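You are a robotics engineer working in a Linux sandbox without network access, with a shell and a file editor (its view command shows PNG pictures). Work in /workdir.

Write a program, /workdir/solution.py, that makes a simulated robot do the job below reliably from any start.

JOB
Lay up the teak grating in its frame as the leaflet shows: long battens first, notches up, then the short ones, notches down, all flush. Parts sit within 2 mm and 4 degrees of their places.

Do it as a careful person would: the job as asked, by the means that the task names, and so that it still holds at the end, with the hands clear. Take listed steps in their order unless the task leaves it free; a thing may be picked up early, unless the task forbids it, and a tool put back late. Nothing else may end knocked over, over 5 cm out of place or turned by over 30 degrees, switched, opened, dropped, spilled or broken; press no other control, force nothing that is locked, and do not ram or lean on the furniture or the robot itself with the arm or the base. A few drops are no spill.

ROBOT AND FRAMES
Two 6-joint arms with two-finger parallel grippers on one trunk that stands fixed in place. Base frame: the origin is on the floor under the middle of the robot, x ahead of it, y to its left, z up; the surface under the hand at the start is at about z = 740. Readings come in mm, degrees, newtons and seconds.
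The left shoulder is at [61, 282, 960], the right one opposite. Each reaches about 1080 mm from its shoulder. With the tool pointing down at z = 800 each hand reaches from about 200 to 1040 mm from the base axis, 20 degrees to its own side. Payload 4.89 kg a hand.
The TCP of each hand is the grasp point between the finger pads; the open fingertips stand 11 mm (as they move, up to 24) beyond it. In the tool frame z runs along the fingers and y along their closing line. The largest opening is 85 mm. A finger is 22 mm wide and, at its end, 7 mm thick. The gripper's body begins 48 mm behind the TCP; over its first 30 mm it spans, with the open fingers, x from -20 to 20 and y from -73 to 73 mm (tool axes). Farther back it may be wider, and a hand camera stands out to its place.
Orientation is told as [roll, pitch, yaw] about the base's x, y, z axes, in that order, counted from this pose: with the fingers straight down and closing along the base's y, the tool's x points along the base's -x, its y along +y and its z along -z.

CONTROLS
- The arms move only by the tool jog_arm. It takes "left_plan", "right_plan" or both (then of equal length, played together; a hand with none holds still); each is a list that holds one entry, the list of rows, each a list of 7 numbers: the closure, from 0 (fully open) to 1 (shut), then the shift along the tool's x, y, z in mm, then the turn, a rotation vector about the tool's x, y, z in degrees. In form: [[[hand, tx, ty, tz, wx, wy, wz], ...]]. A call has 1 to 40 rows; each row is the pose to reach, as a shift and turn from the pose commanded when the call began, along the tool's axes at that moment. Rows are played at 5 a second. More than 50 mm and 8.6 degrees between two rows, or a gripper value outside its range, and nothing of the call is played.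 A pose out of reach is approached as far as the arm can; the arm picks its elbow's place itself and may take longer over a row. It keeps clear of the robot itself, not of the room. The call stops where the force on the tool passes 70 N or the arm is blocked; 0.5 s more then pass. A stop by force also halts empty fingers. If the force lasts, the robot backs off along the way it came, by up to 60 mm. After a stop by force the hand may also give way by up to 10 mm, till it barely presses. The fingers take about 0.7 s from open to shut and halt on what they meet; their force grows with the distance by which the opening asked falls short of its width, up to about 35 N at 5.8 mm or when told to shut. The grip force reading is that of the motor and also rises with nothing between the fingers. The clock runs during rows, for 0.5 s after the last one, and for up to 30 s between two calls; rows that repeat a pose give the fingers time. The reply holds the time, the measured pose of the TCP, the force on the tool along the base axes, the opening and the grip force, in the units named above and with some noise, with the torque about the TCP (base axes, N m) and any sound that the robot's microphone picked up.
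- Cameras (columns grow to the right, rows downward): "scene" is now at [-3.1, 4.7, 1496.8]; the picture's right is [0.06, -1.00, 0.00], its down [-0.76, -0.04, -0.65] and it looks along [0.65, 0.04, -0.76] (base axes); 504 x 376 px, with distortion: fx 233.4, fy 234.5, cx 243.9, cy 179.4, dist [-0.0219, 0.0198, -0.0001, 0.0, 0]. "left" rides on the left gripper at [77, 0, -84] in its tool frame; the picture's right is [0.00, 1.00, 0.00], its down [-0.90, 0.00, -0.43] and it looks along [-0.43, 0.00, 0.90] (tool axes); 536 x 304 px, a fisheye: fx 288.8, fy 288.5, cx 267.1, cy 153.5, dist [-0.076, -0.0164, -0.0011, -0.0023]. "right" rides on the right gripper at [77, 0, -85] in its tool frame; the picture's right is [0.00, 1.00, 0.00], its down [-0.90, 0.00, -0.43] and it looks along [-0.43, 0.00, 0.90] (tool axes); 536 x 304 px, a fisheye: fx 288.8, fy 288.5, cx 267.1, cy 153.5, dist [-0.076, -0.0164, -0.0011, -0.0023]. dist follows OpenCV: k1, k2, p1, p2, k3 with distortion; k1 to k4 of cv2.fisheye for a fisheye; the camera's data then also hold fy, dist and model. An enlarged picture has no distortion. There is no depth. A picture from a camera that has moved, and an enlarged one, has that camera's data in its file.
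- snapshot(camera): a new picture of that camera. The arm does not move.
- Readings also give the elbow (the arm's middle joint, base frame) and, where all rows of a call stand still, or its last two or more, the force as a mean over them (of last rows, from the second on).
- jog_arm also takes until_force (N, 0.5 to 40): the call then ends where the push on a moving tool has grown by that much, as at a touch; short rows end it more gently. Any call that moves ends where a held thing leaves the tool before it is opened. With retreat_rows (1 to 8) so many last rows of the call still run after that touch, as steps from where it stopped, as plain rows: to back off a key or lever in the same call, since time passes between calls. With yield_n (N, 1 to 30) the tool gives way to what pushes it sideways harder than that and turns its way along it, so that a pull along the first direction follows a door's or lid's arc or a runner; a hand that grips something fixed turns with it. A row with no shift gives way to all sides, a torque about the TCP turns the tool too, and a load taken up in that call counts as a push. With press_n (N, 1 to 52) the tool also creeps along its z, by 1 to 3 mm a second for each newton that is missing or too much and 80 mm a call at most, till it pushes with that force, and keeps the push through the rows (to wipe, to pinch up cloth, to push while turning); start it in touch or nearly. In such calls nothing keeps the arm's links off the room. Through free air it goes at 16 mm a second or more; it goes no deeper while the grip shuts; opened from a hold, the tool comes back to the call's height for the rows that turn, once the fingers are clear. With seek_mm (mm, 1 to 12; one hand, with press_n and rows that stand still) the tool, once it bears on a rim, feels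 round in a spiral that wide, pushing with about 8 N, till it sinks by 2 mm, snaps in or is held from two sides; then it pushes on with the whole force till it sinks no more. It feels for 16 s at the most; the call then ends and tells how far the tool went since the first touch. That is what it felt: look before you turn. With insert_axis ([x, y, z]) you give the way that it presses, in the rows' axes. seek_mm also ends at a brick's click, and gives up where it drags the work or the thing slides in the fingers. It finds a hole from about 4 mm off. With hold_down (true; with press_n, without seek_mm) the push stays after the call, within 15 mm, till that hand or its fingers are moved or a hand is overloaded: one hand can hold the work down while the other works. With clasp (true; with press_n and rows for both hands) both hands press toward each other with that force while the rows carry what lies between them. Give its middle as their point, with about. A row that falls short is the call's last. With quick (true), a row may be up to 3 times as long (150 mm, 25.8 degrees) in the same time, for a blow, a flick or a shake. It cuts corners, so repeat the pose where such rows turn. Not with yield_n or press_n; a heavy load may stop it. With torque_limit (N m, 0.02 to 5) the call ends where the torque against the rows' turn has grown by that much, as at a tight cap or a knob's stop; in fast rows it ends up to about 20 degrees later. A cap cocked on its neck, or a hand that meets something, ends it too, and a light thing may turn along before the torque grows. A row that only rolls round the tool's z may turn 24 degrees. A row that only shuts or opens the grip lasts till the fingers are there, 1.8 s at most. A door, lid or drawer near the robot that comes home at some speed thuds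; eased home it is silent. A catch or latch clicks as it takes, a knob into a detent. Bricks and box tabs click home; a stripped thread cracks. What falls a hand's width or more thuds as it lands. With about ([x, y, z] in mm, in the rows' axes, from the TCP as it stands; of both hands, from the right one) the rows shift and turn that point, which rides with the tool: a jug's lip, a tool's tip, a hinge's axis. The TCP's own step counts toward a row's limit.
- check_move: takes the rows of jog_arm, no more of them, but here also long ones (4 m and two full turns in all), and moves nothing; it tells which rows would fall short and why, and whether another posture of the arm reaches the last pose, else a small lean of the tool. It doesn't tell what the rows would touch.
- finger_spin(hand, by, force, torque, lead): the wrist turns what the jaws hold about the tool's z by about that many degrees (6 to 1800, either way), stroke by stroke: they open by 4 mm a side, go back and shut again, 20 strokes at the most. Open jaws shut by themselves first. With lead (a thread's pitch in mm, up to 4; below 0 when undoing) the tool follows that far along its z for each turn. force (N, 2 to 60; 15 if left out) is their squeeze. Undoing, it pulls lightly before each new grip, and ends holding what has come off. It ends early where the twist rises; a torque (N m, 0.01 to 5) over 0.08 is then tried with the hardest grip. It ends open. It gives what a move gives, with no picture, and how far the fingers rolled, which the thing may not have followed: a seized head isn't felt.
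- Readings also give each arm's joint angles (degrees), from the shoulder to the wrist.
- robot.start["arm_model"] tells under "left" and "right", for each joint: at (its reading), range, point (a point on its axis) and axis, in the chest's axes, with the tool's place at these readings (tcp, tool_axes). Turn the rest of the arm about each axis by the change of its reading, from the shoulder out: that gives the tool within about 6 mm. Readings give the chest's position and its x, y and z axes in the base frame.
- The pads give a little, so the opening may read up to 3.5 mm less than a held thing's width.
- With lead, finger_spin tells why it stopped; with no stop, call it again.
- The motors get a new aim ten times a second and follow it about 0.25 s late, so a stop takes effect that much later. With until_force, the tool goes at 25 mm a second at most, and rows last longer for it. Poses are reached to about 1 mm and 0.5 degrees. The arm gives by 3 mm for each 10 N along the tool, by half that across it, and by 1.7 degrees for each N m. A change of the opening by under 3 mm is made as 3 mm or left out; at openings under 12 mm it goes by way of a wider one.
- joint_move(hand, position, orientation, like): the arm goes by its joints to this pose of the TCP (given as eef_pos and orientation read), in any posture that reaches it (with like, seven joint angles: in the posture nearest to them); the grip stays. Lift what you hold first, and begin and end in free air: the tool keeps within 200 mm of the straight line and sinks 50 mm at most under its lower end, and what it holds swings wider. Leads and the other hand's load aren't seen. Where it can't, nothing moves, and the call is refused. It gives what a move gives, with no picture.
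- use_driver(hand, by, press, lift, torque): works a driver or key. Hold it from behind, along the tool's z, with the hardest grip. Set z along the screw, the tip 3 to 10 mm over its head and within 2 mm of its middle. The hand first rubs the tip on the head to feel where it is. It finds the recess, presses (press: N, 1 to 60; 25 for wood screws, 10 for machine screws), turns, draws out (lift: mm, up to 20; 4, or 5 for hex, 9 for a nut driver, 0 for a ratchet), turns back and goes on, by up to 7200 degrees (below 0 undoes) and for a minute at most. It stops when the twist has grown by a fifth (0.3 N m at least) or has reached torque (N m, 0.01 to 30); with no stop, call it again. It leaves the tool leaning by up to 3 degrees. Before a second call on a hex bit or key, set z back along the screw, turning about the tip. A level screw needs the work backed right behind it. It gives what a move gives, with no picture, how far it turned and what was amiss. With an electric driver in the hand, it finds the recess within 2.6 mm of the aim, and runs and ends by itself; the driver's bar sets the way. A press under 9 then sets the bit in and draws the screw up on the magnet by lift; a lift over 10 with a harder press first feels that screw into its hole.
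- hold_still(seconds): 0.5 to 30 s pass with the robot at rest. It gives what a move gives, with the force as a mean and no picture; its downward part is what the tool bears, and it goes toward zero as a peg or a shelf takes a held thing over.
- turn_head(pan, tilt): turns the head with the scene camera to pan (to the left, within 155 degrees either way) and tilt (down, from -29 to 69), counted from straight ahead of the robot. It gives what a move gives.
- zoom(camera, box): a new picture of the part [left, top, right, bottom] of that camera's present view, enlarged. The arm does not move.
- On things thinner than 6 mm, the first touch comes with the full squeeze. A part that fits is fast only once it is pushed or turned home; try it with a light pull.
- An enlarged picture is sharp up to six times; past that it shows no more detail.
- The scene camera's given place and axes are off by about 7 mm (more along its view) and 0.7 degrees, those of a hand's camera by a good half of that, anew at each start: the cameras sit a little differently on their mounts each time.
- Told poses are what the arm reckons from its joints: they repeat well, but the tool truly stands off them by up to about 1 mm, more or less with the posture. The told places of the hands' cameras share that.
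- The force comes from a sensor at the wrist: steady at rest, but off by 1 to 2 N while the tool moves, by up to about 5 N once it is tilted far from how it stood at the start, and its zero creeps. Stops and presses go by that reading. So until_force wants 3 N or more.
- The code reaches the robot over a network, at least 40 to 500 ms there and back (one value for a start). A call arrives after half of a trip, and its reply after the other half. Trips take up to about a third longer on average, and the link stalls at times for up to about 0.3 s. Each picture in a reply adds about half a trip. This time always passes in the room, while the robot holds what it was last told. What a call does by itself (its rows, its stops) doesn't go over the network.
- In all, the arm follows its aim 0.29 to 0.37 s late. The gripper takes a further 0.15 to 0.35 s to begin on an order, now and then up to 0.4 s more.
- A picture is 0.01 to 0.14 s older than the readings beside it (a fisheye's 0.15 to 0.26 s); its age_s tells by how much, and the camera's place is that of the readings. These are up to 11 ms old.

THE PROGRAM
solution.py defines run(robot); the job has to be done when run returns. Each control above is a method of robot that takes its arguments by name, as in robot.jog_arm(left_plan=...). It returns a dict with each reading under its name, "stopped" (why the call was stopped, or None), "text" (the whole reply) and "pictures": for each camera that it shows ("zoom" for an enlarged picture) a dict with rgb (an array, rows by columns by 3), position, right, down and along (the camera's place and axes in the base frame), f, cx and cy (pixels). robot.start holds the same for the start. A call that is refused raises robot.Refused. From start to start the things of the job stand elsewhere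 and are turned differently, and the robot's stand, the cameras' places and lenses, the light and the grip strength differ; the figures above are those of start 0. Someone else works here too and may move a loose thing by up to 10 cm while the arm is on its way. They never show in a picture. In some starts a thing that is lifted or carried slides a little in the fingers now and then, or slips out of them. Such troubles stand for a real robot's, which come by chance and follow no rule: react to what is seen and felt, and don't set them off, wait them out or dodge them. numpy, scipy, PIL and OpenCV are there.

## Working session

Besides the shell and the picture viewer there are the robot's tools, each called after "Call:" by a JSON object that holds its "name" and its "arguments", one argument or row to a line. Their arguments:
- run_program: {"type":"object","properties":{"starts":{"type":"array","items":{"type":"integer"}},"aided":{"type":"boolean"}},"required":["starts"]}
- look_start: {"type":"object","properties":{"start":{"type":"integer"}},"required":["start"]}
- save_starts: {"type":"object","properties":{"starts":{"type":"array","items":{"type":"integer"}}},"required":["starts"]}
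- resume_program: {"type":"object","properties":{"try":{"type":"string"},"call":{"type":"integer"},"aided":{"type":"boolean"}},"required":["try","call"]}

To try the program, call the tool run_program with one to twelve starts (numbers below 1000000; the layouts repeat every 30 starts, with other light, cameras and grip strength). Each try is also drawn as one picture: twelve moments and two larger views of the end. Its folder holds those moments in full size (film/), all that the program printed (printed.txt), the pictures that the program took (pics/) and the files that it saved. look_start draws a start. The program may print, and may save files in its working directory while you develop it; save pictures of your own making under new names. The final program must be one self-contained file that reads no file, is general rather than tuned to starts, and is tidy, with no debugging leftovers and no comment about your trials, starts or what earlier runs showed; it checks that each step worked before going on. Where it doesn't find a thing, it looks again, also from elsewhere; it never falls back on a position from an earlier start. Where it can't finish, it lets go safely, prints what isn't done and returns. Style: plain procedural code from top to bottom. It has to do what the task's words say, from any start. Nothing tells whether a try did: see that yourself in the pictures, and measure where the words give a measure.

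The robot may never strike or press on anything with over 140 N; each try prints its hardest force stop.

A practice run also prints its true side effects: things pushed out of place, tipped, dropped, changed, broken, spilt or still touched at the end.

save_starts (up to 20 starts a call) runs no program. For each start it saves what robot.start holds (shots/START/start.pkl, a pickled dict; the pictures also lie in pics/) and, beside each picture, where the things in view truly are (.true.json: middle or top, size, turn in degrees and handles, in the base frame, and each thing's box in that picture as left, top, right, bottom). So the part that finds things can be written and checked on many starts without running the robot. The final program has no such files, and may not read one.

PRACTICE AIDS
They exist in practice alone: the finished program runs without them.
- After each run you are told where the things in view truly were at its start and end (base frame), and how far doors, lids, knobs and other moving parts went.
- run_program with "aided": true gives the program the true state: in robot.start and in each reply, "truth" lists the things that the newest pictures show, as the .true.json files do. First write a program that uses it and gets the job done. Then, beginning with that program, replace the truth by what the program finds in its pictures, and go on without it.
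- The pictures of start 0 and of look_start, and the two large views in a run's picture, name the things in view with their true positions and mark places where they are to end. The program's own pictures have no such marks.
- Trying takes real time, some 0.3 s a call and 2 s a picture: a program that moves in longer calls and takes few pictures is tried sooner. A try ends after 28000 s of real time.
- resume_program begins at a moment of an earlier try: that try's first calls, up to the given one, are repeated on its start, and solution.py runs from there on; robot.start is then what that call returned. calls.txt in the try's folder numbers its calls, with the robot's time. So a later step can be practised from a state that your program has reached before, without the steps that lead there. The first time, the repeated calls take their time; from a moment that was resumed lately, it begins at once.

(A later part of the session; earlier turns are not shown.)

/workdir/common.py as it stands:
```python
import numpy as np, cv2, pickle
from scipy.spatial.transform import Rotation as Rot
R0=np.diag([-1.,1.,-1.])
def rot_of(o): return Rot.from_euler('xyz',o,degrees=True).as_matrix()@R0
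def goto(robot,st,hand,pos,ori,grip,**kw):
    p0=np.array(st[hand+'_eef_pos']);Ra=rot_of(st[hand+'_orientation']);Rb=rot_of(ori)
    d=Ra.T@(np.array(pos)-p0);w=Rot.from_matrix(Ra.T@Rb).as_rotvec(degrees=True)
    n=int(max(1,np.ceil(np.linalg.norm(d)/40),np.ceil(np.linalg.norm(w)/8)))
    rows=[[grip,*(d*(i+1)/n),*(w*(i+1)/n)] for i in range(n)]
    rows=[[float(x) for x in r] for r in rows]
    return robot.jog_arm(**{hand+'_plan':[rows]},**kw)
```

View /workdir/view/a.png

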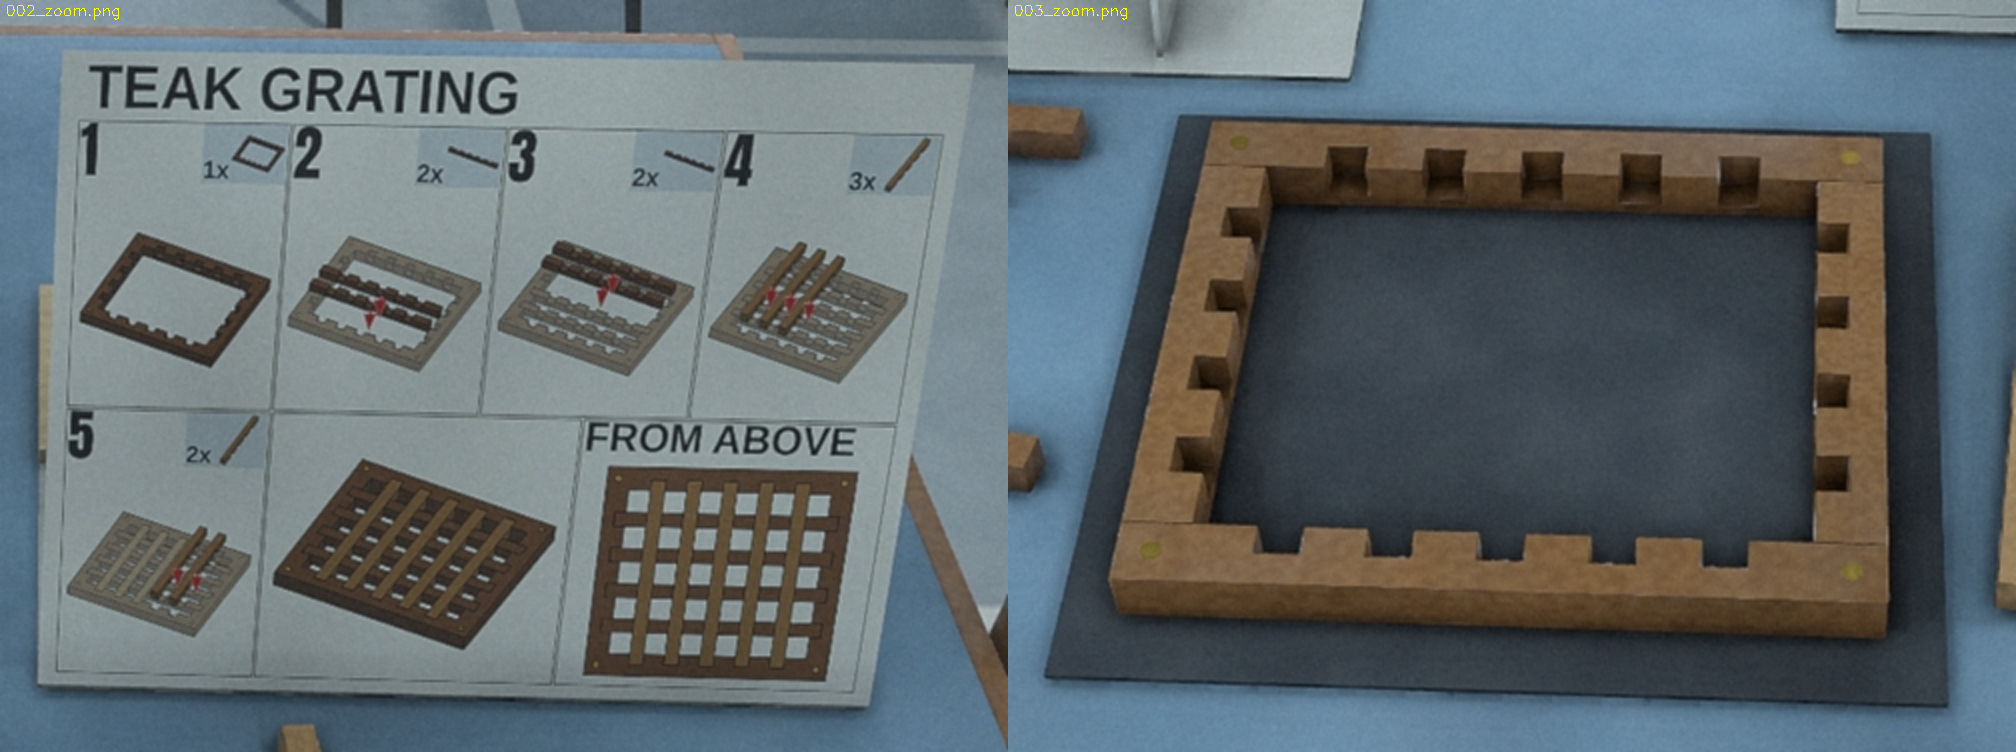

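View /workdir/view/b.png

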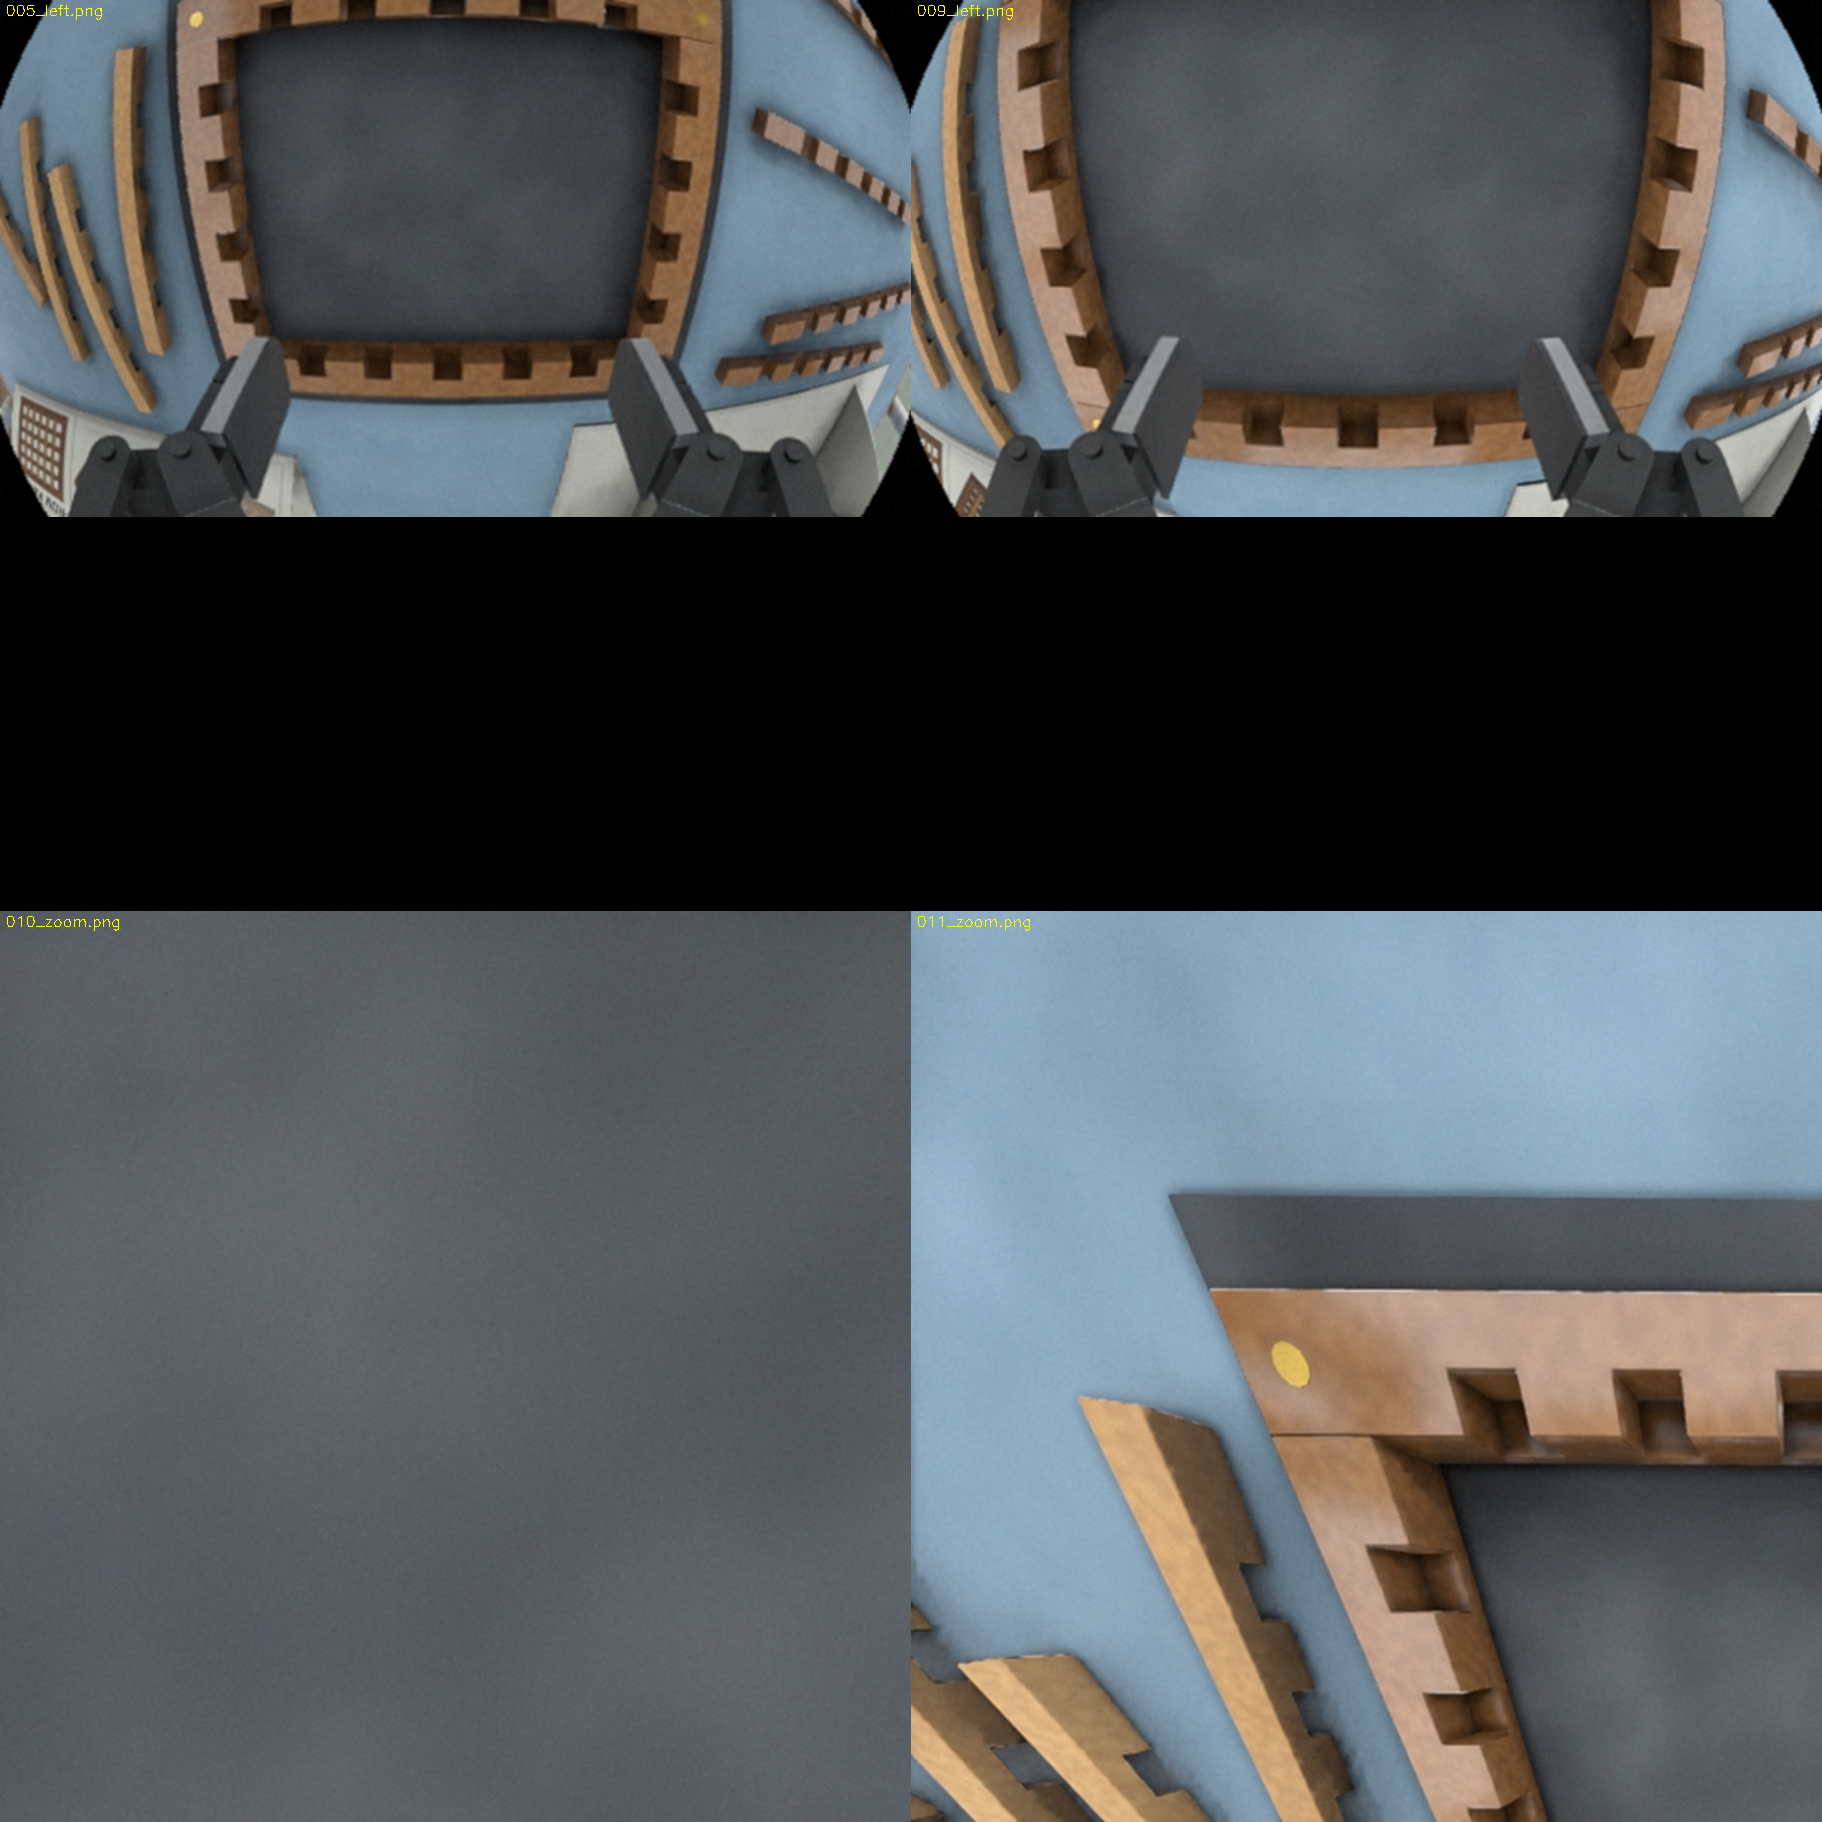

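View /workdir/view/c.png

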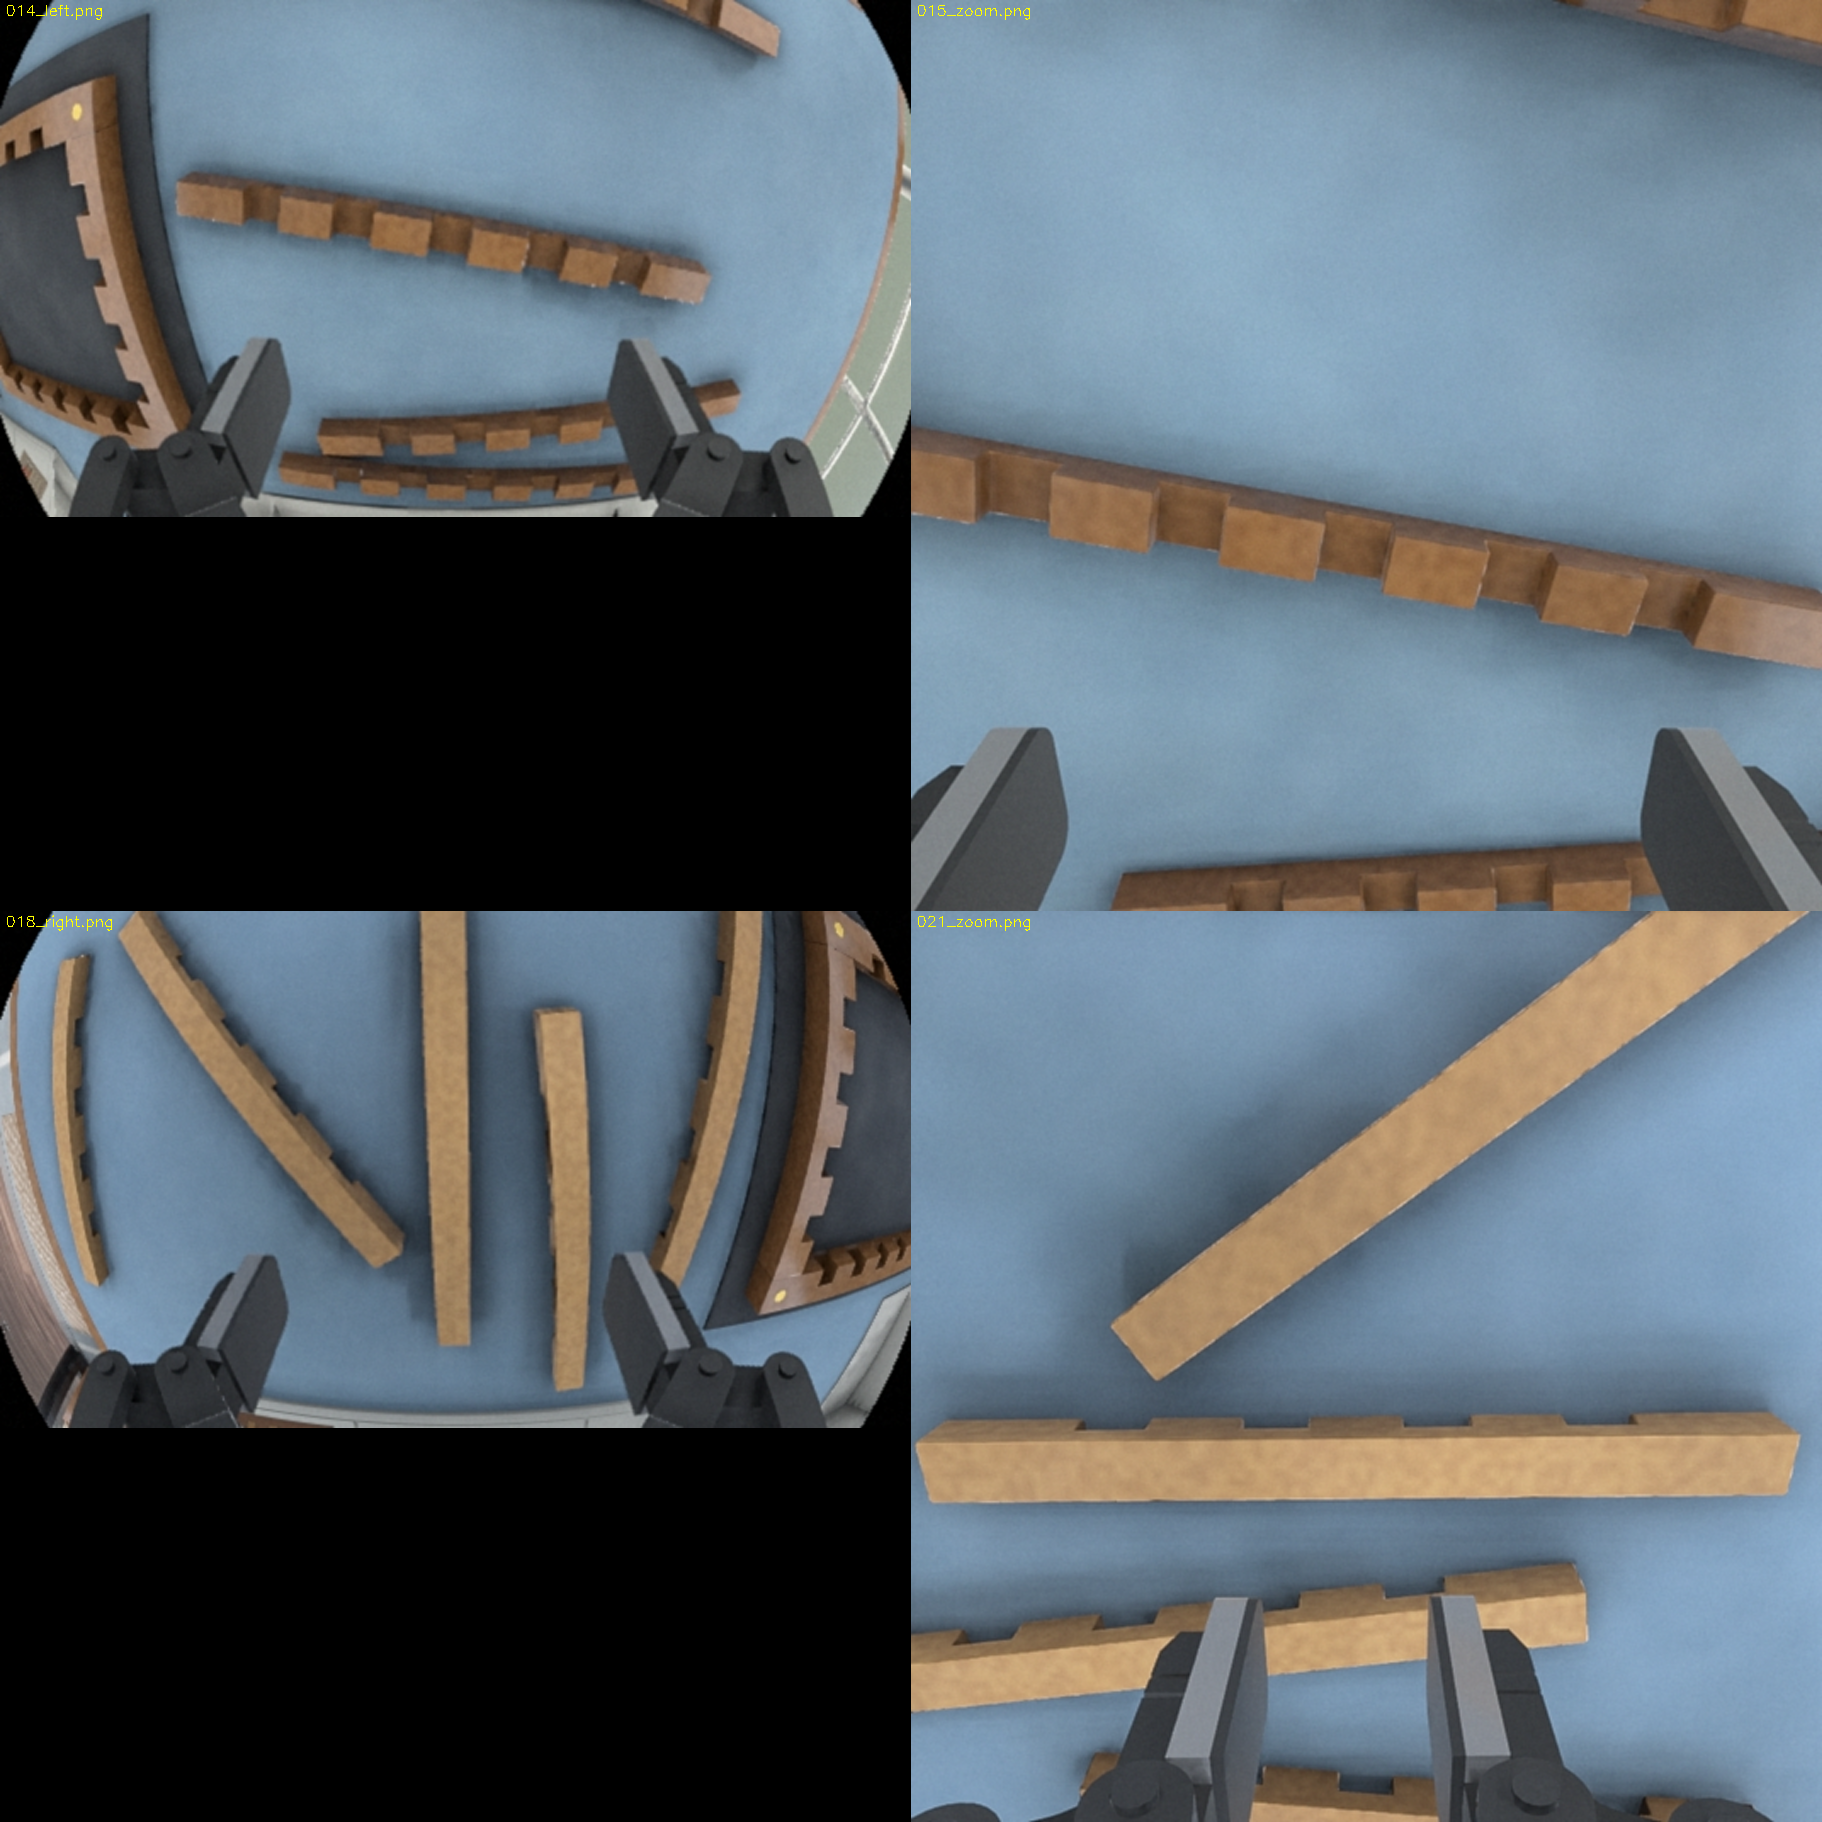

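```bash
cd /workdir; python3 -c "
import pickle,json,numpy as np
from common import *
for s in range(30):
    d=pickle.load(open(f'shots/{s}/start.pkl','rb'))
    o=[]
    for h in ('left','right'):
        p=d['pictures'][h]; R=rot_of(d[h+'_orientation'])
        o+=[np.round(R.T@(p['position']-d[h+'_eef_pos']),1),np.round(R.T@p['along'],3),p['f'],p['cx'],p['cy']]
    p=d['pictures']['scene']
    if s%3==0: print(s,*o,p['f'],p['cx'],p['cy'],p['dist'][:2])
"
cat common.py > solution.py; cat >> solution.py <<'EOF'
def run(robot):
    st=robot.start
    log=[]
    def rec(tag,r):
        log.append((tag,r)); return r
    def show(tag,st,h='left'):
        print(tag,st['time'],st[h+'_eef_pos'],st[h+'_orientation'],st[h+'_wrist_force'],st[h+'_wrist_torque'],st[h+'_width'],st[h+'_grasp_force'],st[h+'_joint angles'],st['stopped'])
    def jog(rows,**kw):
        return robot.jog_arm(left_plan=[[[float(x) for x in r] for r in rows]],**kw)
    st=goto(robot,st,'right',[450,-450,1050],[0,0,0],0)
    st=goto(robot,st,'left',[655,100,900],[0,0,90],0.7); show('at',st)
    st=robot.hold_still(seconds=1); show('hold',st)
    st=robot.hold_still(seconds=1); show('hold',st)
    for ax in range(3):
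        for d in [0.2]*5+[-0.2]*5:
            r=[0.7,0,0,0,0,0,0]; r[1+ax]=d
            st=jog([r]); show(f'ax{ax} {d}',st)
    for d in [0.1]*8+[-0.1]*10:
        st=jog([[0.7,0,0,0,0,0,d]]); show(f'yaw {d}',st)
    for d in [20,20,-20,-20]:
        st=jog([[0.7,0,0,d,0,0,0]]); show(f'z {d}',st)
    # close looks at the frame
    for pos,ori in [([655,100,900],[0,0,90]),([655,20,860],[0,0,90]),([655,20,860],[0,0,0]),([600,100,860],[0,0,0]),([600,190,860],[0,0,0]),([740,190,860],[0,0,0]),([740,20,860],[0,0,0]),([700,100,960],[0,15,0])]:
        st=goto(robot,st,'left',pos,ori,0); show('view',st)
        rec('view',robot.snapshot(camera='left'))
        rec('zoom',robot.zoom(camera='left',box=[168,2,368,202]))
    # fingertip height against the opening
    st=goto(robot,st,'left',[655,100,790],[0,0,0],0)
    for g in [0,0.4,0.6,0.7,0.81,1.0]:
        st=jog([[g,0,0,0,0,0,0]]*4)
        st=jog([[g,0,0,k*5,0,0,0] for k in range(1,10)],until_force=4); show(f'touch {g}',st); print(st['text'].split('\n')[0:2])
        st=goto(robot,st,'left',[655,100,790],[0,0,0],g)
    st=goto(robot,st,'left',[655,100,900],[0,0,0],0)
    pickle.dump(log,open('log.pkl','wb'))
EOF
```

```text
0 [ 75.8   0.  -84.1] [-0.43  -0.001  0.903] 288.8 267.1 153.5 [ 76.4  -0.5 -85.9] [-0.43  -0.001  0.903] 288.8 267.1 153.5 233.4 243.9 179.4 [-0.0219  0.0198]
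3 [ 75.4   0.1 -84.3] [-0.431 -0.     0.902] 288.8 267.1 153.5 [ 76.4  -0.4 -85.9] [-0.432  0.     0.902] 288.8 267.1 153.5 209.1 243.9 179.4 [-0.0219  0.0198]
6 [ 76.    0.3 -84.3] [-0.43   0.001  0.903] 288.8 267.1 153.5 [ 76.3  -0.5 -86. ] [-0.429  0.001  0.903] 288.8 267.1 153.5 227.1 243.9 179.4 [-0.0219  0.0198]
9 [ 75.7   0.1 -84.3] [-0.429 -0.     0.903] 288.8 267.1 153.5 [ 76.6  -0.3 -86. ] [-0.429 -0.001  0.903] 288.8 267.1 153.5 261.4 243.9 179.4 [-0.0219  0.0198]
12 [ 75.7  -0.1 -84.2] [-0.43  -0.001  0.903] 288.8 267.1 153.5 [ 76.5  -0.5 -86. ] [-0.43  -0.001  0.903] 288.8 267.1 153.5 260.1 243.9 179.4 [-0.0219  0.0198]
15 [ 75.2  -0.1 -83.3] [-0.43   0.     0.903] 288.8 267.1 153.5 [ 76.7  -0.5 -85.9] [-0.431  0.     0.902] 288.8 267.1 153.5 237.0 243.9 179.4 [-0.0219  0.0198]
18 [ 75.9   0.1 -84.1] [-0.43  -0.001  0.903] 288.8 267.1 153.5 [ 76.4  -0.4 -85.6] [-0.43  -0.001  0.903] 288.8 267.1 153.5 244.3 243.9 179.4 [-0.0219  0.0198]
21 [ 75.9   0.3 -84.2] [-0.432  0.     0.902] 288.8 267.1 153.5 [ 76.3  -0.5 -85.8] [-0.432  0.001  0.902] 288.8 267.1 153.5 243.2 243.9 179.4 [-0.0219  0.0198]
24 [ 75.9  -0.  -84. ] [-0.43   0.001  0.903] 288.8 267.1 153.5 [ 76.3  -0.4 -85.9] [-0.43  -0.     0.903] 288.8 267.1 153.5 258.4 243.9 179.4 [-0.0219  0.0198]
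27 [ 75.5   0.1 -84.3] [-0.429 -0.001  0.903] 288.8 267.1 153.5 [ 76.7  -0.2 -85.8] [-0.43  -0.     0.903] 288.8 267.1 153.5 210.2 243.9 179.4 [-0.0219  0.0198]
```

Call:
{"name": "run_program", "arguments": {
  "starts": [0]
}}

```text
start 0: the program ran to its end; ended at 103 s after 100 calls; force stops 0; side effects: none; picture: runs/004_start0/film.png
truly, at the start (base frame, mm): grating frame middle [655.0, 100.0, 754.0], turned -90.0 degrees; long batten middle [499.0, 426.0, 748.0], turned -101.0 degrees; long batten middle [624.0, 402.0, 748.0], turned -100.0 degrees; long batten middle [736.0, 454.0, 748.0], turned -85.0 degrees; long batten middle [787.0, 421.0, 748.0], turned 87.0 degrees; short batten middle [657.0, -97.0, 748.0], turned -6.0 degrees; short batten middle [721.0, -161.0, 748.0], turned 7.0 degrees; short batten middle [678.0, -216.0, 748.0], turned 0.0 degrees; short batten middle [642.0, -303.0, 748.0], turned -146.0 degrees; short batten middle [661.0, -434.0, 748.0], turned 168.0 degrees; leaflet middle [957.0, -231.0, 873.0], turned -90.0 degrees; leaflet middle [921.0, 400.0, 873.0], turned 90.0 degrees
truly, at the end (base frame, mm): grating frame middle [655.0, 100.0, 754.0], turned -90.0 degrees; long batten middle [499.0, 426.0, 748.0], turned -101.0 degrees; long batten middle [624.0, 402.0, 748.0], turned -100.0 degrees; long batten middle [736.0, 454.0, 748.0], turned -85.0 degrees; long batten middle [787.0, 421.0, 748.0], turned 87.0 degrees; short batten middle [657.0, -97.0, 748.0], turned -6.0 degrees; short batten middle [721.0, -161.0, 748.0], turned 7.0 degrees; short batten middle [678.0, -216.0, 748.0], turned 0.0 degrees; short batten middle [642.0, -303.0, 748.0], turned -146.0 degrees; short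 batten middle [661.0, -434.0, 748.0], turned 168.0 degrees; leaflet middle [921.0, 400.0, 873.0], turned 90.0 degrees; leaflet middle [957.0, -231.0, 873.0], turned -90.0 degrees
8, 0.0] 85.2 0.0 [7.9, 38.2, 0.0, 81.0, 119.3, 90.0, 8.1] None
view 69.7 [740.3, 20.0, 859.5] [0.2, -0.1, -0.2] [-0.3, -0.3, -0.1] [0.07, -0.04, 0.0] 85.2 0.1 [20.7, 47.5, 0.0, 64.2, 111.9, 90.2, 20.5] None
view 71.3 [699.4, 100.4, 960.2] [-0.4, 14.5, -0.1] [-0.4, -1.0, -0.4] [0.17, -0.05, -0.05] 85.2 0.0 [14.4, 40.1, 0.0, 59.7, 85.8, 86.1, 13.9] None
touch 0 77.2 [654.0, 100.4, 753.9] [0.2, 0.3, 0.0] [-1.4, 0.6, 1.8] [-0.14, -0.17, -0.01] 85.2 0.1 [16.8, 42.3, 0.0, 92.9, 134.8, 90.1, 16.8] stopped in row 9 (left hand): the force on the tool changed by as much as was asked; the commanded pose now lies on the row's line, as far along as the tool got
['time: 77.2', 'left_eef_pos: [654.0, 100.4, 753.9]']
touch 0.4 82.1 [654.7, 100.0, 763.8] [0.2, -0.1, 0.0] [-0.7, 0.3, 1.6] [-0.12, -0.08, -0.02] 51.6 0.7 [16.9, 41.4, 0.0, 92.9, 134.3, 90.2, 16.9] stopped in row 8 (left hand): the force on the tool changed by as much as was asked; the commanded pose now lies on the row's line, as far along as the tool got
['time: 82.1', 'left_eef_pos: [654.7, 100.0, 763.8]']
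touch 0.6 86.9 [655.1, 100.1, 766.0] [-0.2, 0.0, 0.0] [0.0, 0.0, 1.2] [0.01, -0.07, 0.02] 34.5 0.0 [16.8, 41.2, 0.0, 92.8, 134.0, 89.8, 16.8] stopped in row 7 (left hand): the force on the tool changed by as much as was asked; the commanded pose now lies on the row's line, as far along as the tool got
['time: 86.9', 'left_eef_pos: [655.1, 100.1, 766.0]']
touch 0.7 91.5 [655.5, 100.3, 766.8] [0.2, 0.0, 0.0] [0.0, 0.7, 1.5] [-0.02, 0.02, 0.02] 25.2 0.1 [16.9, 41.2, 0.0, 92.6, 133.7, 90.2, 16.9] stopped in row 7 (left hand): the force on the tool changed by as much as was asked; the commanded pose now lies on the row's line, as far along as the tool got
['time: 91.5', 'left_eef_pos: [655.5, 100.3, 766.8]']
touch 0.81 96.2 [654.6, 100.1, 767.1] [-0.2, 0.0, 0.0] [-0.8, 0.3, 1.2] [0.03, -0.08, 0.01] 16.4 0.6 [16.8, 41.0, 0.0, 92.9, 134.0, 89.8, 16.8] stopped in row 7 (left hand): the force on the tool changed by as much as was asked; the commanded pose now lies on the row's line, as far along as the tool got
['time: 96.2', 'left_eef_pos: [654.6, 100.1, 767.1]']
touch 1.0 101.0 [654.9, 99.8, 766.7] [0.3, 0.0, 0.0] [0.1, -0.2, 1.0] [0.01, -0.06, 0.01] 0.0 25.2 [17.0, 41.1, 0.0, 92.6, 133.7, 90.3, 17.0] stopped in row 7 (left hand): the force on the tool changed by as much as was asked; the commanded pose now lies on the row's line, as far along as the tool got
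['time: 101.0', 'left_eef_pos: [654.9, 99.8, 766.7]']
```

```bash
cd /workdir; ls runs/004_start0; ls; head -58 runs/004_start0/printed.txt | cut -c1-170
```

```text
calls.txt
film
film.png
log.pkl
pics
printed.txt
solution.py
common.py
layouts.txt
mont.py
pics
runs
shots
solution.py
start0
view
at 5.4 [655.0, 100.7, 899.9] [0.2, -0.3, 90.0] [-0.5, -0.2, 0.5] [0.04, -0.04, 0.0] 26.0 0.0 [16.9, 30.6, 0.0, 87.2, 117.6, 90.2, 106.9] None
hold 7.0 [655.0, 100.8, 900.0] [0.1, -0.2, 89.9] [-0.6, -0.3, 0.5] [0.05, -0.06, 0.0] 26.0 0.0 [16.8, 30.6, 0.0, 87.3, 117.8, 90.2, 106.7] None
hold 8.5 [655.0, 100.8, 900.0] [0.1, -0.2, 89.9] [-0.3, -0.2, 0.4] [0.04, -0.02, 0.0] 26.0 0.1 [16.8, 30.6, 0.0, 87.3, 117.8, 90.2, 106.7] None
ax0 0.2 9.4 [655.0, 100.8, 900.0] [0.1, -0.2, 89.9] [-0.5, 0.1, 0.4] [0.0, -0.04, 0.01] 26.0 0.1 [16.8, 30.6, 0.0, 87.3, 117.8, 90.2, 106.7] None
ax0 0.2 10.5 [655.0, 100.8, 900.0] [0.1, -0.2, 89.9] [-0.6, -0.1, 0.8] [0.03, -0.06, 0.0] 26.0 0.0 [16.8, 30.6, 0.0, 87.3, 117.8, 90.2, 106.7] None
ax0 0.2 11.4 [655.0, 99.7, 899.9] [0.1, -0.2, 89.9] [-0.3, 0.3, -0.1] [-0.03, -0.02, 0.01] 26.0 0.0 [16.9, 30.7, 0.0, 87.2, 117.7, 90.2, 106.8] None
ax0 0.2 12.4 [655.0, 99.8, 899.9] [0.1, -0.2, 89.9] [-0.4, 0.3, 0.5] [-0.02, -0.04, 0.02] 26.0 0.1 [16.9, 30.7, 0.0, 87.2, 117.7, 90.2, 106.8] None
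ax0 0.2 13.3 [655.0, 99.8, 899.9] [0.1, -0.2, 89.9] [-0.6, 0.2, 0.2] [-0.01, -0.06, 0.01] 26.0 0.0 [16.9, 30.7, 0.0, 87.2, 117.7, 90.2, 106.8] None
ax0 -0.2 14.2 [655.0, 99.8, 899.9] [0.1, -0.2, 89.9] [-0.2, 0.7, -0.1] [-0.07, -0.01, 0.02] 26.0 0.1 [16.9, 30.7, 0.0, 87.2, 117.7, 90.2, 106.8] None
ax0 -0.2 15.1 [655.0, 99.8, 899.9] [0.1, -0.2, 89.9] [-0.4, 0.1, -0.3] [0.0, -0.04, 0.01] 26.0 0.0 [16.9, 30.7, 0.0, 87.2, 117.7, 90.2, 106.8] None
ax0 -0.2 16.0 [655.0, 99.8, 899.9] [0.1, -0.2, 89.9] [-0.1, 0.3, 0.2] [-0.03, 0.0, 0.01] 26.0 0.1 [16.9, 30.7, 0.0, 87.2, 117.7, 90.2, 106.8] None
ax0 -0.2 16.9 [655.0, 100.7, 899.8] [0.1, -0.2, 89.9] [-0.4, 0.2, 0.3] [-0.01, -0.03, 0.0] 26.0 0.1 [16.8, 30.6, 0.0, 87.3, 117.8, 90.2, 106.7] None
ax0 -0.2 17.9 [655.0, 100.4, 899.7] [0.1, -0.2, 89.9] [-0.3, 0.6, 0.0] [-0.06, -0.03, 0.01] 26.0 0.0 [16.9, 30.6, 0.0, 87.3, 117.8, 90.2, 106.7] None
ax1 0.2 18.8 [655.0, 100.4, 899.8] [0.1, -0.2, 89.9] [0.0, 0.3, 0.2] [-0.02, 0.01, 0.0] 26.0 0.0 [16.9, 30.6, 0.0, 87.3, 117.8, 90.2, 106.7] None
ax1 0.2 19.7 [655.0, 100.4, 899.8] [0.1, -0.2, 89.9] [-0.6, -0.1, 0.5] [0.03, -0.08, 0.01] 26.0 0.0 [16.9, 30.6, 0.0, 87.3, 117.8, 90.2, 106.7] None
ax1 0.2 20.6 [655.0, 100.4, 899.8] [0.1, -0.2, 89.9] [-0.2, 0.4, 0.1] [-0.04, -0.01, 0.01] 26.0 0.0 [16.9, 30.6, 0.0, 87.3, 117.8, 90.2, 106.7] None
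ax1 0.2 21.5 [653.7, 100.3, 899.8] [0.1, -0.2, 89.9] [-0.1, -0.2, -0.2] [0.05, 0.0, 0.0] 26.0 0.1 [16.9, 30.5, 0.0, 87.5, 117.8, 90.2, 106.8] None
ax1 0.2 22.4 [653.7, 100.4, 899.7] [0.1, -0.2, 89.9] [-0.3, -0.1, -0.4] [0.04, -0.03, 0.0] 26.0 0.1 [16.9, 30.5, 0.0, 87.5, 117.8, 90.2, 106.8] None
ax1 -0.2 23.3 [653.7, 100.4, 899.8] [0.1, -0.2, 89.9] [0.0, 0.1, -0.1] [0.0, 0.02, 0.0] 26.0 0.1 [16.9, 30.5, 0.0, 87.5, 117.8, 90.2, 106.8] None
ax1 -0.2 24.2 [653.7, 100.4, 899.8] [0.1, -0.2, 89.9] [0.2, -0.2, -0.3] [0.05, 0.04, 0.0] 26.0 0.1 [16.9, 30.5, 0.0, 87.5, 117.8, 90.2, 106.8] None
ax1 -0.2 25.2 [653.7, 100.4, 899.8] [0.1, -0.2, 89.9] [-0.3, 0.1, 0.1] [0.0, -0.03, 0.0] 26.0 0.0 [16.9, 30.5, 0.0, 87.5, 117.8, 90.2, 106.8] None
ax1 -0.2 26.1 [655.0, 100.3, 899.8] [0.1, -0.2, 89.9] [-0.7, -0.6, -0.5] [0.11, -0.09, 0.01] 26.0 0.1 [16.9, 30.6, 0.0, 87.3, 117.8, 90.2, 106.7] None
ax1 -0.2 27.0 [655.0, 100.3, 899.9] [0.1, -0.2, 89.9] [-0.9, -0.6, -0.5] [0.09, -0.13, 0.01] 26.0 0.1 [16.9, 30.6, 0.0, 87.3, 117.8, 90.2, 106.7] None
ax2 0.2 27.9 [655.0, 100.3, 899.9] [0.1, -0.2, 89.9] [-0.6, -0.3, -0.1] [0.07, -0.08, 0.01] 26.0 0.0 [16.9, 30.6, 0.0, 87.3, 117.8, 90.2, 106.7] None
ax2 0.2 28.8 [655.0, 100.3, 899.9] [0.1, -0.2, 89.9] [-0.4, -0.2, -0.3] [0.05, -0.06, 0.01] 26.0 0.0 [16.9, 30.6, 0.0, 87.3, 117.8, 90.2, 106.7] None
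ax2 0.2 29.8 [655.0, 100.3, 899.9] [0.1, -0.2, 89.9] [-0.2, -0.4, -0.7] [0.08, -0.03, 0.01] 26.0 0.0 [16.9, 30.6, 0.0, 87.3, 117.8, 90.2, 106.7] None
ax2 0.2 30.7 [654.8, 100.4, 898.7] [0.1, -0.2, 89.9] [-0.2, -0.2, 0.2] [0.06, -0.03, 0.02] 26.0 0.0 [16.9, 30.7, 0.0, 87.4, 117.9, 90.2, 106.7] None
ax2 0.2 31.6 [654.8, 100.4, 899.0] [0.1, -0.2, 89.9] [-0.1, 0.0, 0.1] [0.03, -0.01, 0.02] 26.0 0.1 [16.9, 30.7, 0.0, 87.4, 117.8, 90.2, 106.7] None
ax2 -0.2 32.5 [654.8, 100.4, 899.0] [0.1, -0.2, 89.9] [-0.1, -0.2, 0.1] [0.05, -0.01, 0.02] 26.0 0.0 [16.9, 30.7, 0.0, 87.4, 117.8, 90.2, 106.7] None
ax2 -0.2 33.4 [654.8, 100.4, 899.0] [0.1, -0.2, 89.9] [-0.2, 0.0, -0.1] [0.02, -0.03, 0.01] 26.0 0.0 [16.9, 30.7, 0.0, 87.4, 117.8, 90.2, 106.7] None
ax2 -0.2 34.3 [654.8, 100.4, 899.0] [0.1, -0.2, 89.9] [-0.5, 0.1, 0.0] [0.01, -0.06, 0.02] 26.0 0.0 [16.9, 30.7, 0.0, 87.4, 117.8, 90.2, 106.7] None
ax2 -0.2 35.2 [654.9, 100.3, 900.0] [0.1, -0.2, 89.9] [-0.2, 0.3, 0.2] [-0.02, -0.01, 0.01] 26.0 0.0 [16.9, 30.6, 0.0, 87.3, 117.7, 90.2, 106.8] None
ax2 -0.2 36.2 [654.9, 100.3, 899.6] [0.1, -0.2, 89.9] [0.1, 0.1, -0.1] [0.01, 0.02, 0.02] 26.0 0.0 [16.9, 30.6, 0.0, 87.3, 117.8, 90.2, 106.7] None
yaw 0.1 37.1 [654.9, 100.3, 899.7] [0.1, -0.2, 89.9] [0.0, 0.2, 0.1] [0.0, 0.01, 0.02] 26.0 0.1 [16.9, 30.6, 0.0, 87.3, 117.8, 90.2, 106.7] None
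yaw 0.1 38.0 [654.9, 100.3, 899.6] [0.1, -0.2, 89.9] [0.0, 0.2, -0.1] [-0.01, 0.01, 0.02] 26.0 0.0 [16.9, 30.6, 0.0, 87.3, 117.8, 90.2, 106.7] None
yaw 0.1 38.9 [654.9, 100.3, 899.7] [0.1, -0.2, 89.9] [0.3, 0.3, 0.0] [-0.03, 0.05, 0.01] 26.0 0.0 [16.9, 30.6, 0.0, 87.3, 117.8, 90.2, 106.7] None
yaw 0.1 39.8 [654.9, 100.3, 899.7] [0.1, -0.2, 89.9] [0.1, 0.4, 0.2] [-0.03, 0.02, 0.01] 26.0 0.1 [16.9, 30.6, 0.0, 87.3, 117.8, 90.2, 106.7] None
yaw 0.1 40.7 [654.9, 100.3, 899.6] [0.1, -0.2, 89.4] [-0.1, 0.2, 0.1] [-0.01, -0.01, 0.01] 26.0 0.0 [16.9, 30.6, 0.0, 87.3, 117.8, 90.2, 106.2] None
yaw 0.1 41.6 [654.9, 100.2, 899.6] [0.1, -0.2, 89.4] [0.0, -0.1, 0.0] [0.04, 0.0, 0.01] 26.0 0.0 [16.9, 30.6, 0.0, 87.3, 117.8, 90.2, 106.2] None
yaw 0.1 42.6 [654.9, 100.3, 899.6] [0.1, -0.2, 89.4] [-0.5, 0.0, -0.2] [0.02, -0.07, 0.01] 26.0 0.0 [16.9, 30.6, 0.0, 87.3, 117.8, 90.2, 106.2] None
yaw 0.1 43.5 [654.9, 100.3, 899.6] [0.1, -0.2, 89.4] [0.0, 0.5, 0.0] [-0.05, 0.0, 0.01] 26.0 0.2 [16.9, 30.6, 0.0, 87.3, 117.8, 90.2, 106.2] None
yaw -0.1 44.4 [654.9, 100.3, 899.6] [0.1, -0.2, 89.4] [-0.5, 0.1, -0.2] [0.02, -0.06, 0.02] 26.0 0.1 [16.9, 30.6, 0.0, 87.3, 117.8, 90.2, 106.2] None
yaw -0.1 45.3 [654.9, 100.3, 899.6] [0.1, -0.2, 89.4] [-0.1, 0.2, 0.2] [-0.02, -0.02, 0.01] 26.0 0.1 [16.9, 30.6, 0.0, 87.3, 117.8, 90.2, 106.2] None
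yaw -0.1 46.2 [654.9, 100.2, 899.6] [0.1, -0.2, 89.4] [-0.3, 0.4, -0.3] [-0.03, -0.05, 0.01] 26.0 0.0 [16.9, 30.6, 0.0, 87.3, 117.8, 90.2, 106.2] None
yaw -0.1 47.1 [654.9, 100.2, 899.6] [0.1, -0.2, 89.4] [-0.4, 0.0, 0.0] [0.03, -0.06, 0.01] 26.0 0.0 [16.9, 30.6, 0.0, 87.3, 117.8, 90.2, 106.2] None
yaw -0.1 48.1 [654.9, 100.2, 899.6] [0.1, -0.2, 89.9] [0.2, -0.2, 0.1] [0.05, 0.03, 0.01] 26.0 0.1 [16.9, 30.6, 0.0, 87.3, 117.8, 90.2, 106.8] None
yaw -0.1 49.0 [654.9, 100.2, 899.6] [0.1, -0.2, 89.9] [0.1, 0.1, 0.3] [0.0, 0.02, 0.02] 26.0 0.1 [16.9, 30.6, 0.0, 87.3, 117.8, 90.2, 106.7] None
yaw -0.1 49.9 [654.9, 100.2, 899.6] [0.1, -0.2, 89.9] [0.0, 0.2, 0.0] [-0.02, 0.0, 0.01] 26.0 0.1 [16.9, 30.6, 0.0, 87.3, 117.8, 90.2, 106.7] None
yaw -0.1 50.8 [654.9, 100.2, 899.6] [0.1, -0.2, 89.9] [-0.2, 0.1, 0.3] [0.0, -0.03, 0.01] 26.0 0.1 [16.9, 30.6, 0.0, 87.3, 117.8, 90.2, 106.7] None
yaw -0.1 51.7 [654.9, 100.2, 899.6] [0.1, -0.2, 89.9] [-0.2, 0.1, 0.3] [0.0, -0.03, 0.01] 26.0 0.1 [16.9, 30.6, 0.0, 87.3, 117.8, 90.2, 106.7] None
yaw -0.1 52.6 [654.9, 100.2, 899.6] [0.1, -0.2, 90.4] [-0.1, -0.1, 0.1] [0.03, -0.02, 0.02] 26.0 0.1 [16.9, 30.6, 0.0, 87.3, 117.8, 90.2, 107.2] None
z 20 53.6 [655.2, 100.3, 879.9] [0.1, -0.2, 90.4] [-0.3, -0.1, 0.5] [0.01, -0.05, -0.01] 26.0 0.1 [16.9, 32.0, 0.0, 88.4, 120.2, 90.2, 107.3] None
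z 20 54.5 [655.1, 100.3, 860.0] [0.2, -0.2, 90.4] [0.1, 0.2, 0.2] [-0.01, 0.01, 0.02] 26.0 0.0 [16.9, 33.4, 0.0, 89.5, 122.6, 90.2, 107.3] None
z -20 55.4 [654.8, 100.4, 880.3] [0.1, -0.2, 90.4] [0.1, 0.1, 0.3] [-0.01, -0.01, -0.01] 26.0 0.2 [16.9, 31.9, 0.0, 88.5, 120.3, 90.2, 107.2] None
z -20 56.5 [654.7, 100.3, 899.4] [0.1, -0.2, 90.4] [0.2, -0.2, 0.2] [0.03, 0.01, -0.03] 26.0 0.1 [16.9, 30.6, 0.0, 87.4, 117.8, 90.2, 107.2] None
view 58.0 [655.7, 100.5, 900.7] [0.1, 0.3, 89.9] [-0.2, 0.4, -0.2] [-0.04, -0.03, -0.02] 85.2 0.0 [16.7, 30.5, 0.0, 87.4, 117.9, 89.7, 106.6] None
view 59.5 [654.9, 19.4, 859.8] [-0.3, -0.3, 89.9] [-0.6, 0.1, -0.3] [0.02, -0.09, 0.0] 85.2 0.0 [23.3, 38.2, 0.0, 81.3, 119.7, 90.4, 113.2] None
view 62.8 [654.9, 20.2, 859.9] [-0.3, -0.1, 0.1] [-0.3, -0.3, 0.1] [0.06, -0.05, 0.0] 85.2 0.1 [23.1, 38.0, 0.0, 81.5, 119.8, 89.8, 23.2] None
```

```bash
cd /workdir; cp runs/004_start0/log.pkl log004.pkl; cat common.py > solution.py; cat >> solution.py <<'EOF'
def run(robot):
    st=robot.start
    def show(tag,st,h='left'):
        print(tag,st[h+'_eef_pos'],st[h+'_orientation'],st[h+'_joint angles'],st['stopped'] or '')
    def jog(rows,**kw):
        return robot.jog_arm(left_plan=[[[float(x) for x in r] for r in rows]],**kw)
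    def row(ax,v):
        r=[0.7,0,0,0,0,0,0]; r[1+ax]=v; return r
    st=goto(robot,st,'left',[655,100,850],[0,0,0],0.7); show('at',st)
    for ax,big,step in [(5,3,0.1),(0,10,0.2),(1,10,0.2)]:
        for sgn in (1,-1):
            c=0
            for k in range(8):
                st=jog([row(ax,sgn*big)]*2+[row(ax,step)]*2); c+=step; show(f'ax{ax} from{sgn} cmd {c:.1f}',st)
            st=jog([row(ax,-c)]); show('back',st)
    c=0
    for k in range(8):
        st=jog([row(5,-3+0.3*i) for i in range(10)]+[row(5,0.1)]); c+=0.1; show(f'slow yaw {c:.1f}',st)
    st=jog([row(5,-c)]); show('back',st)
    c=0
    for k in range(8):
        st=jog([row(2,-15),row(2,-15),[0.7,0,0,0,0,0,0.1]]); c+=0.1; show(f'z trip yaw {c:.1f}',st)
    for k in range(4):
        st=robot.hold_still(seconds=2); show('hold',st)
EOF
```

```text
(no output)
```

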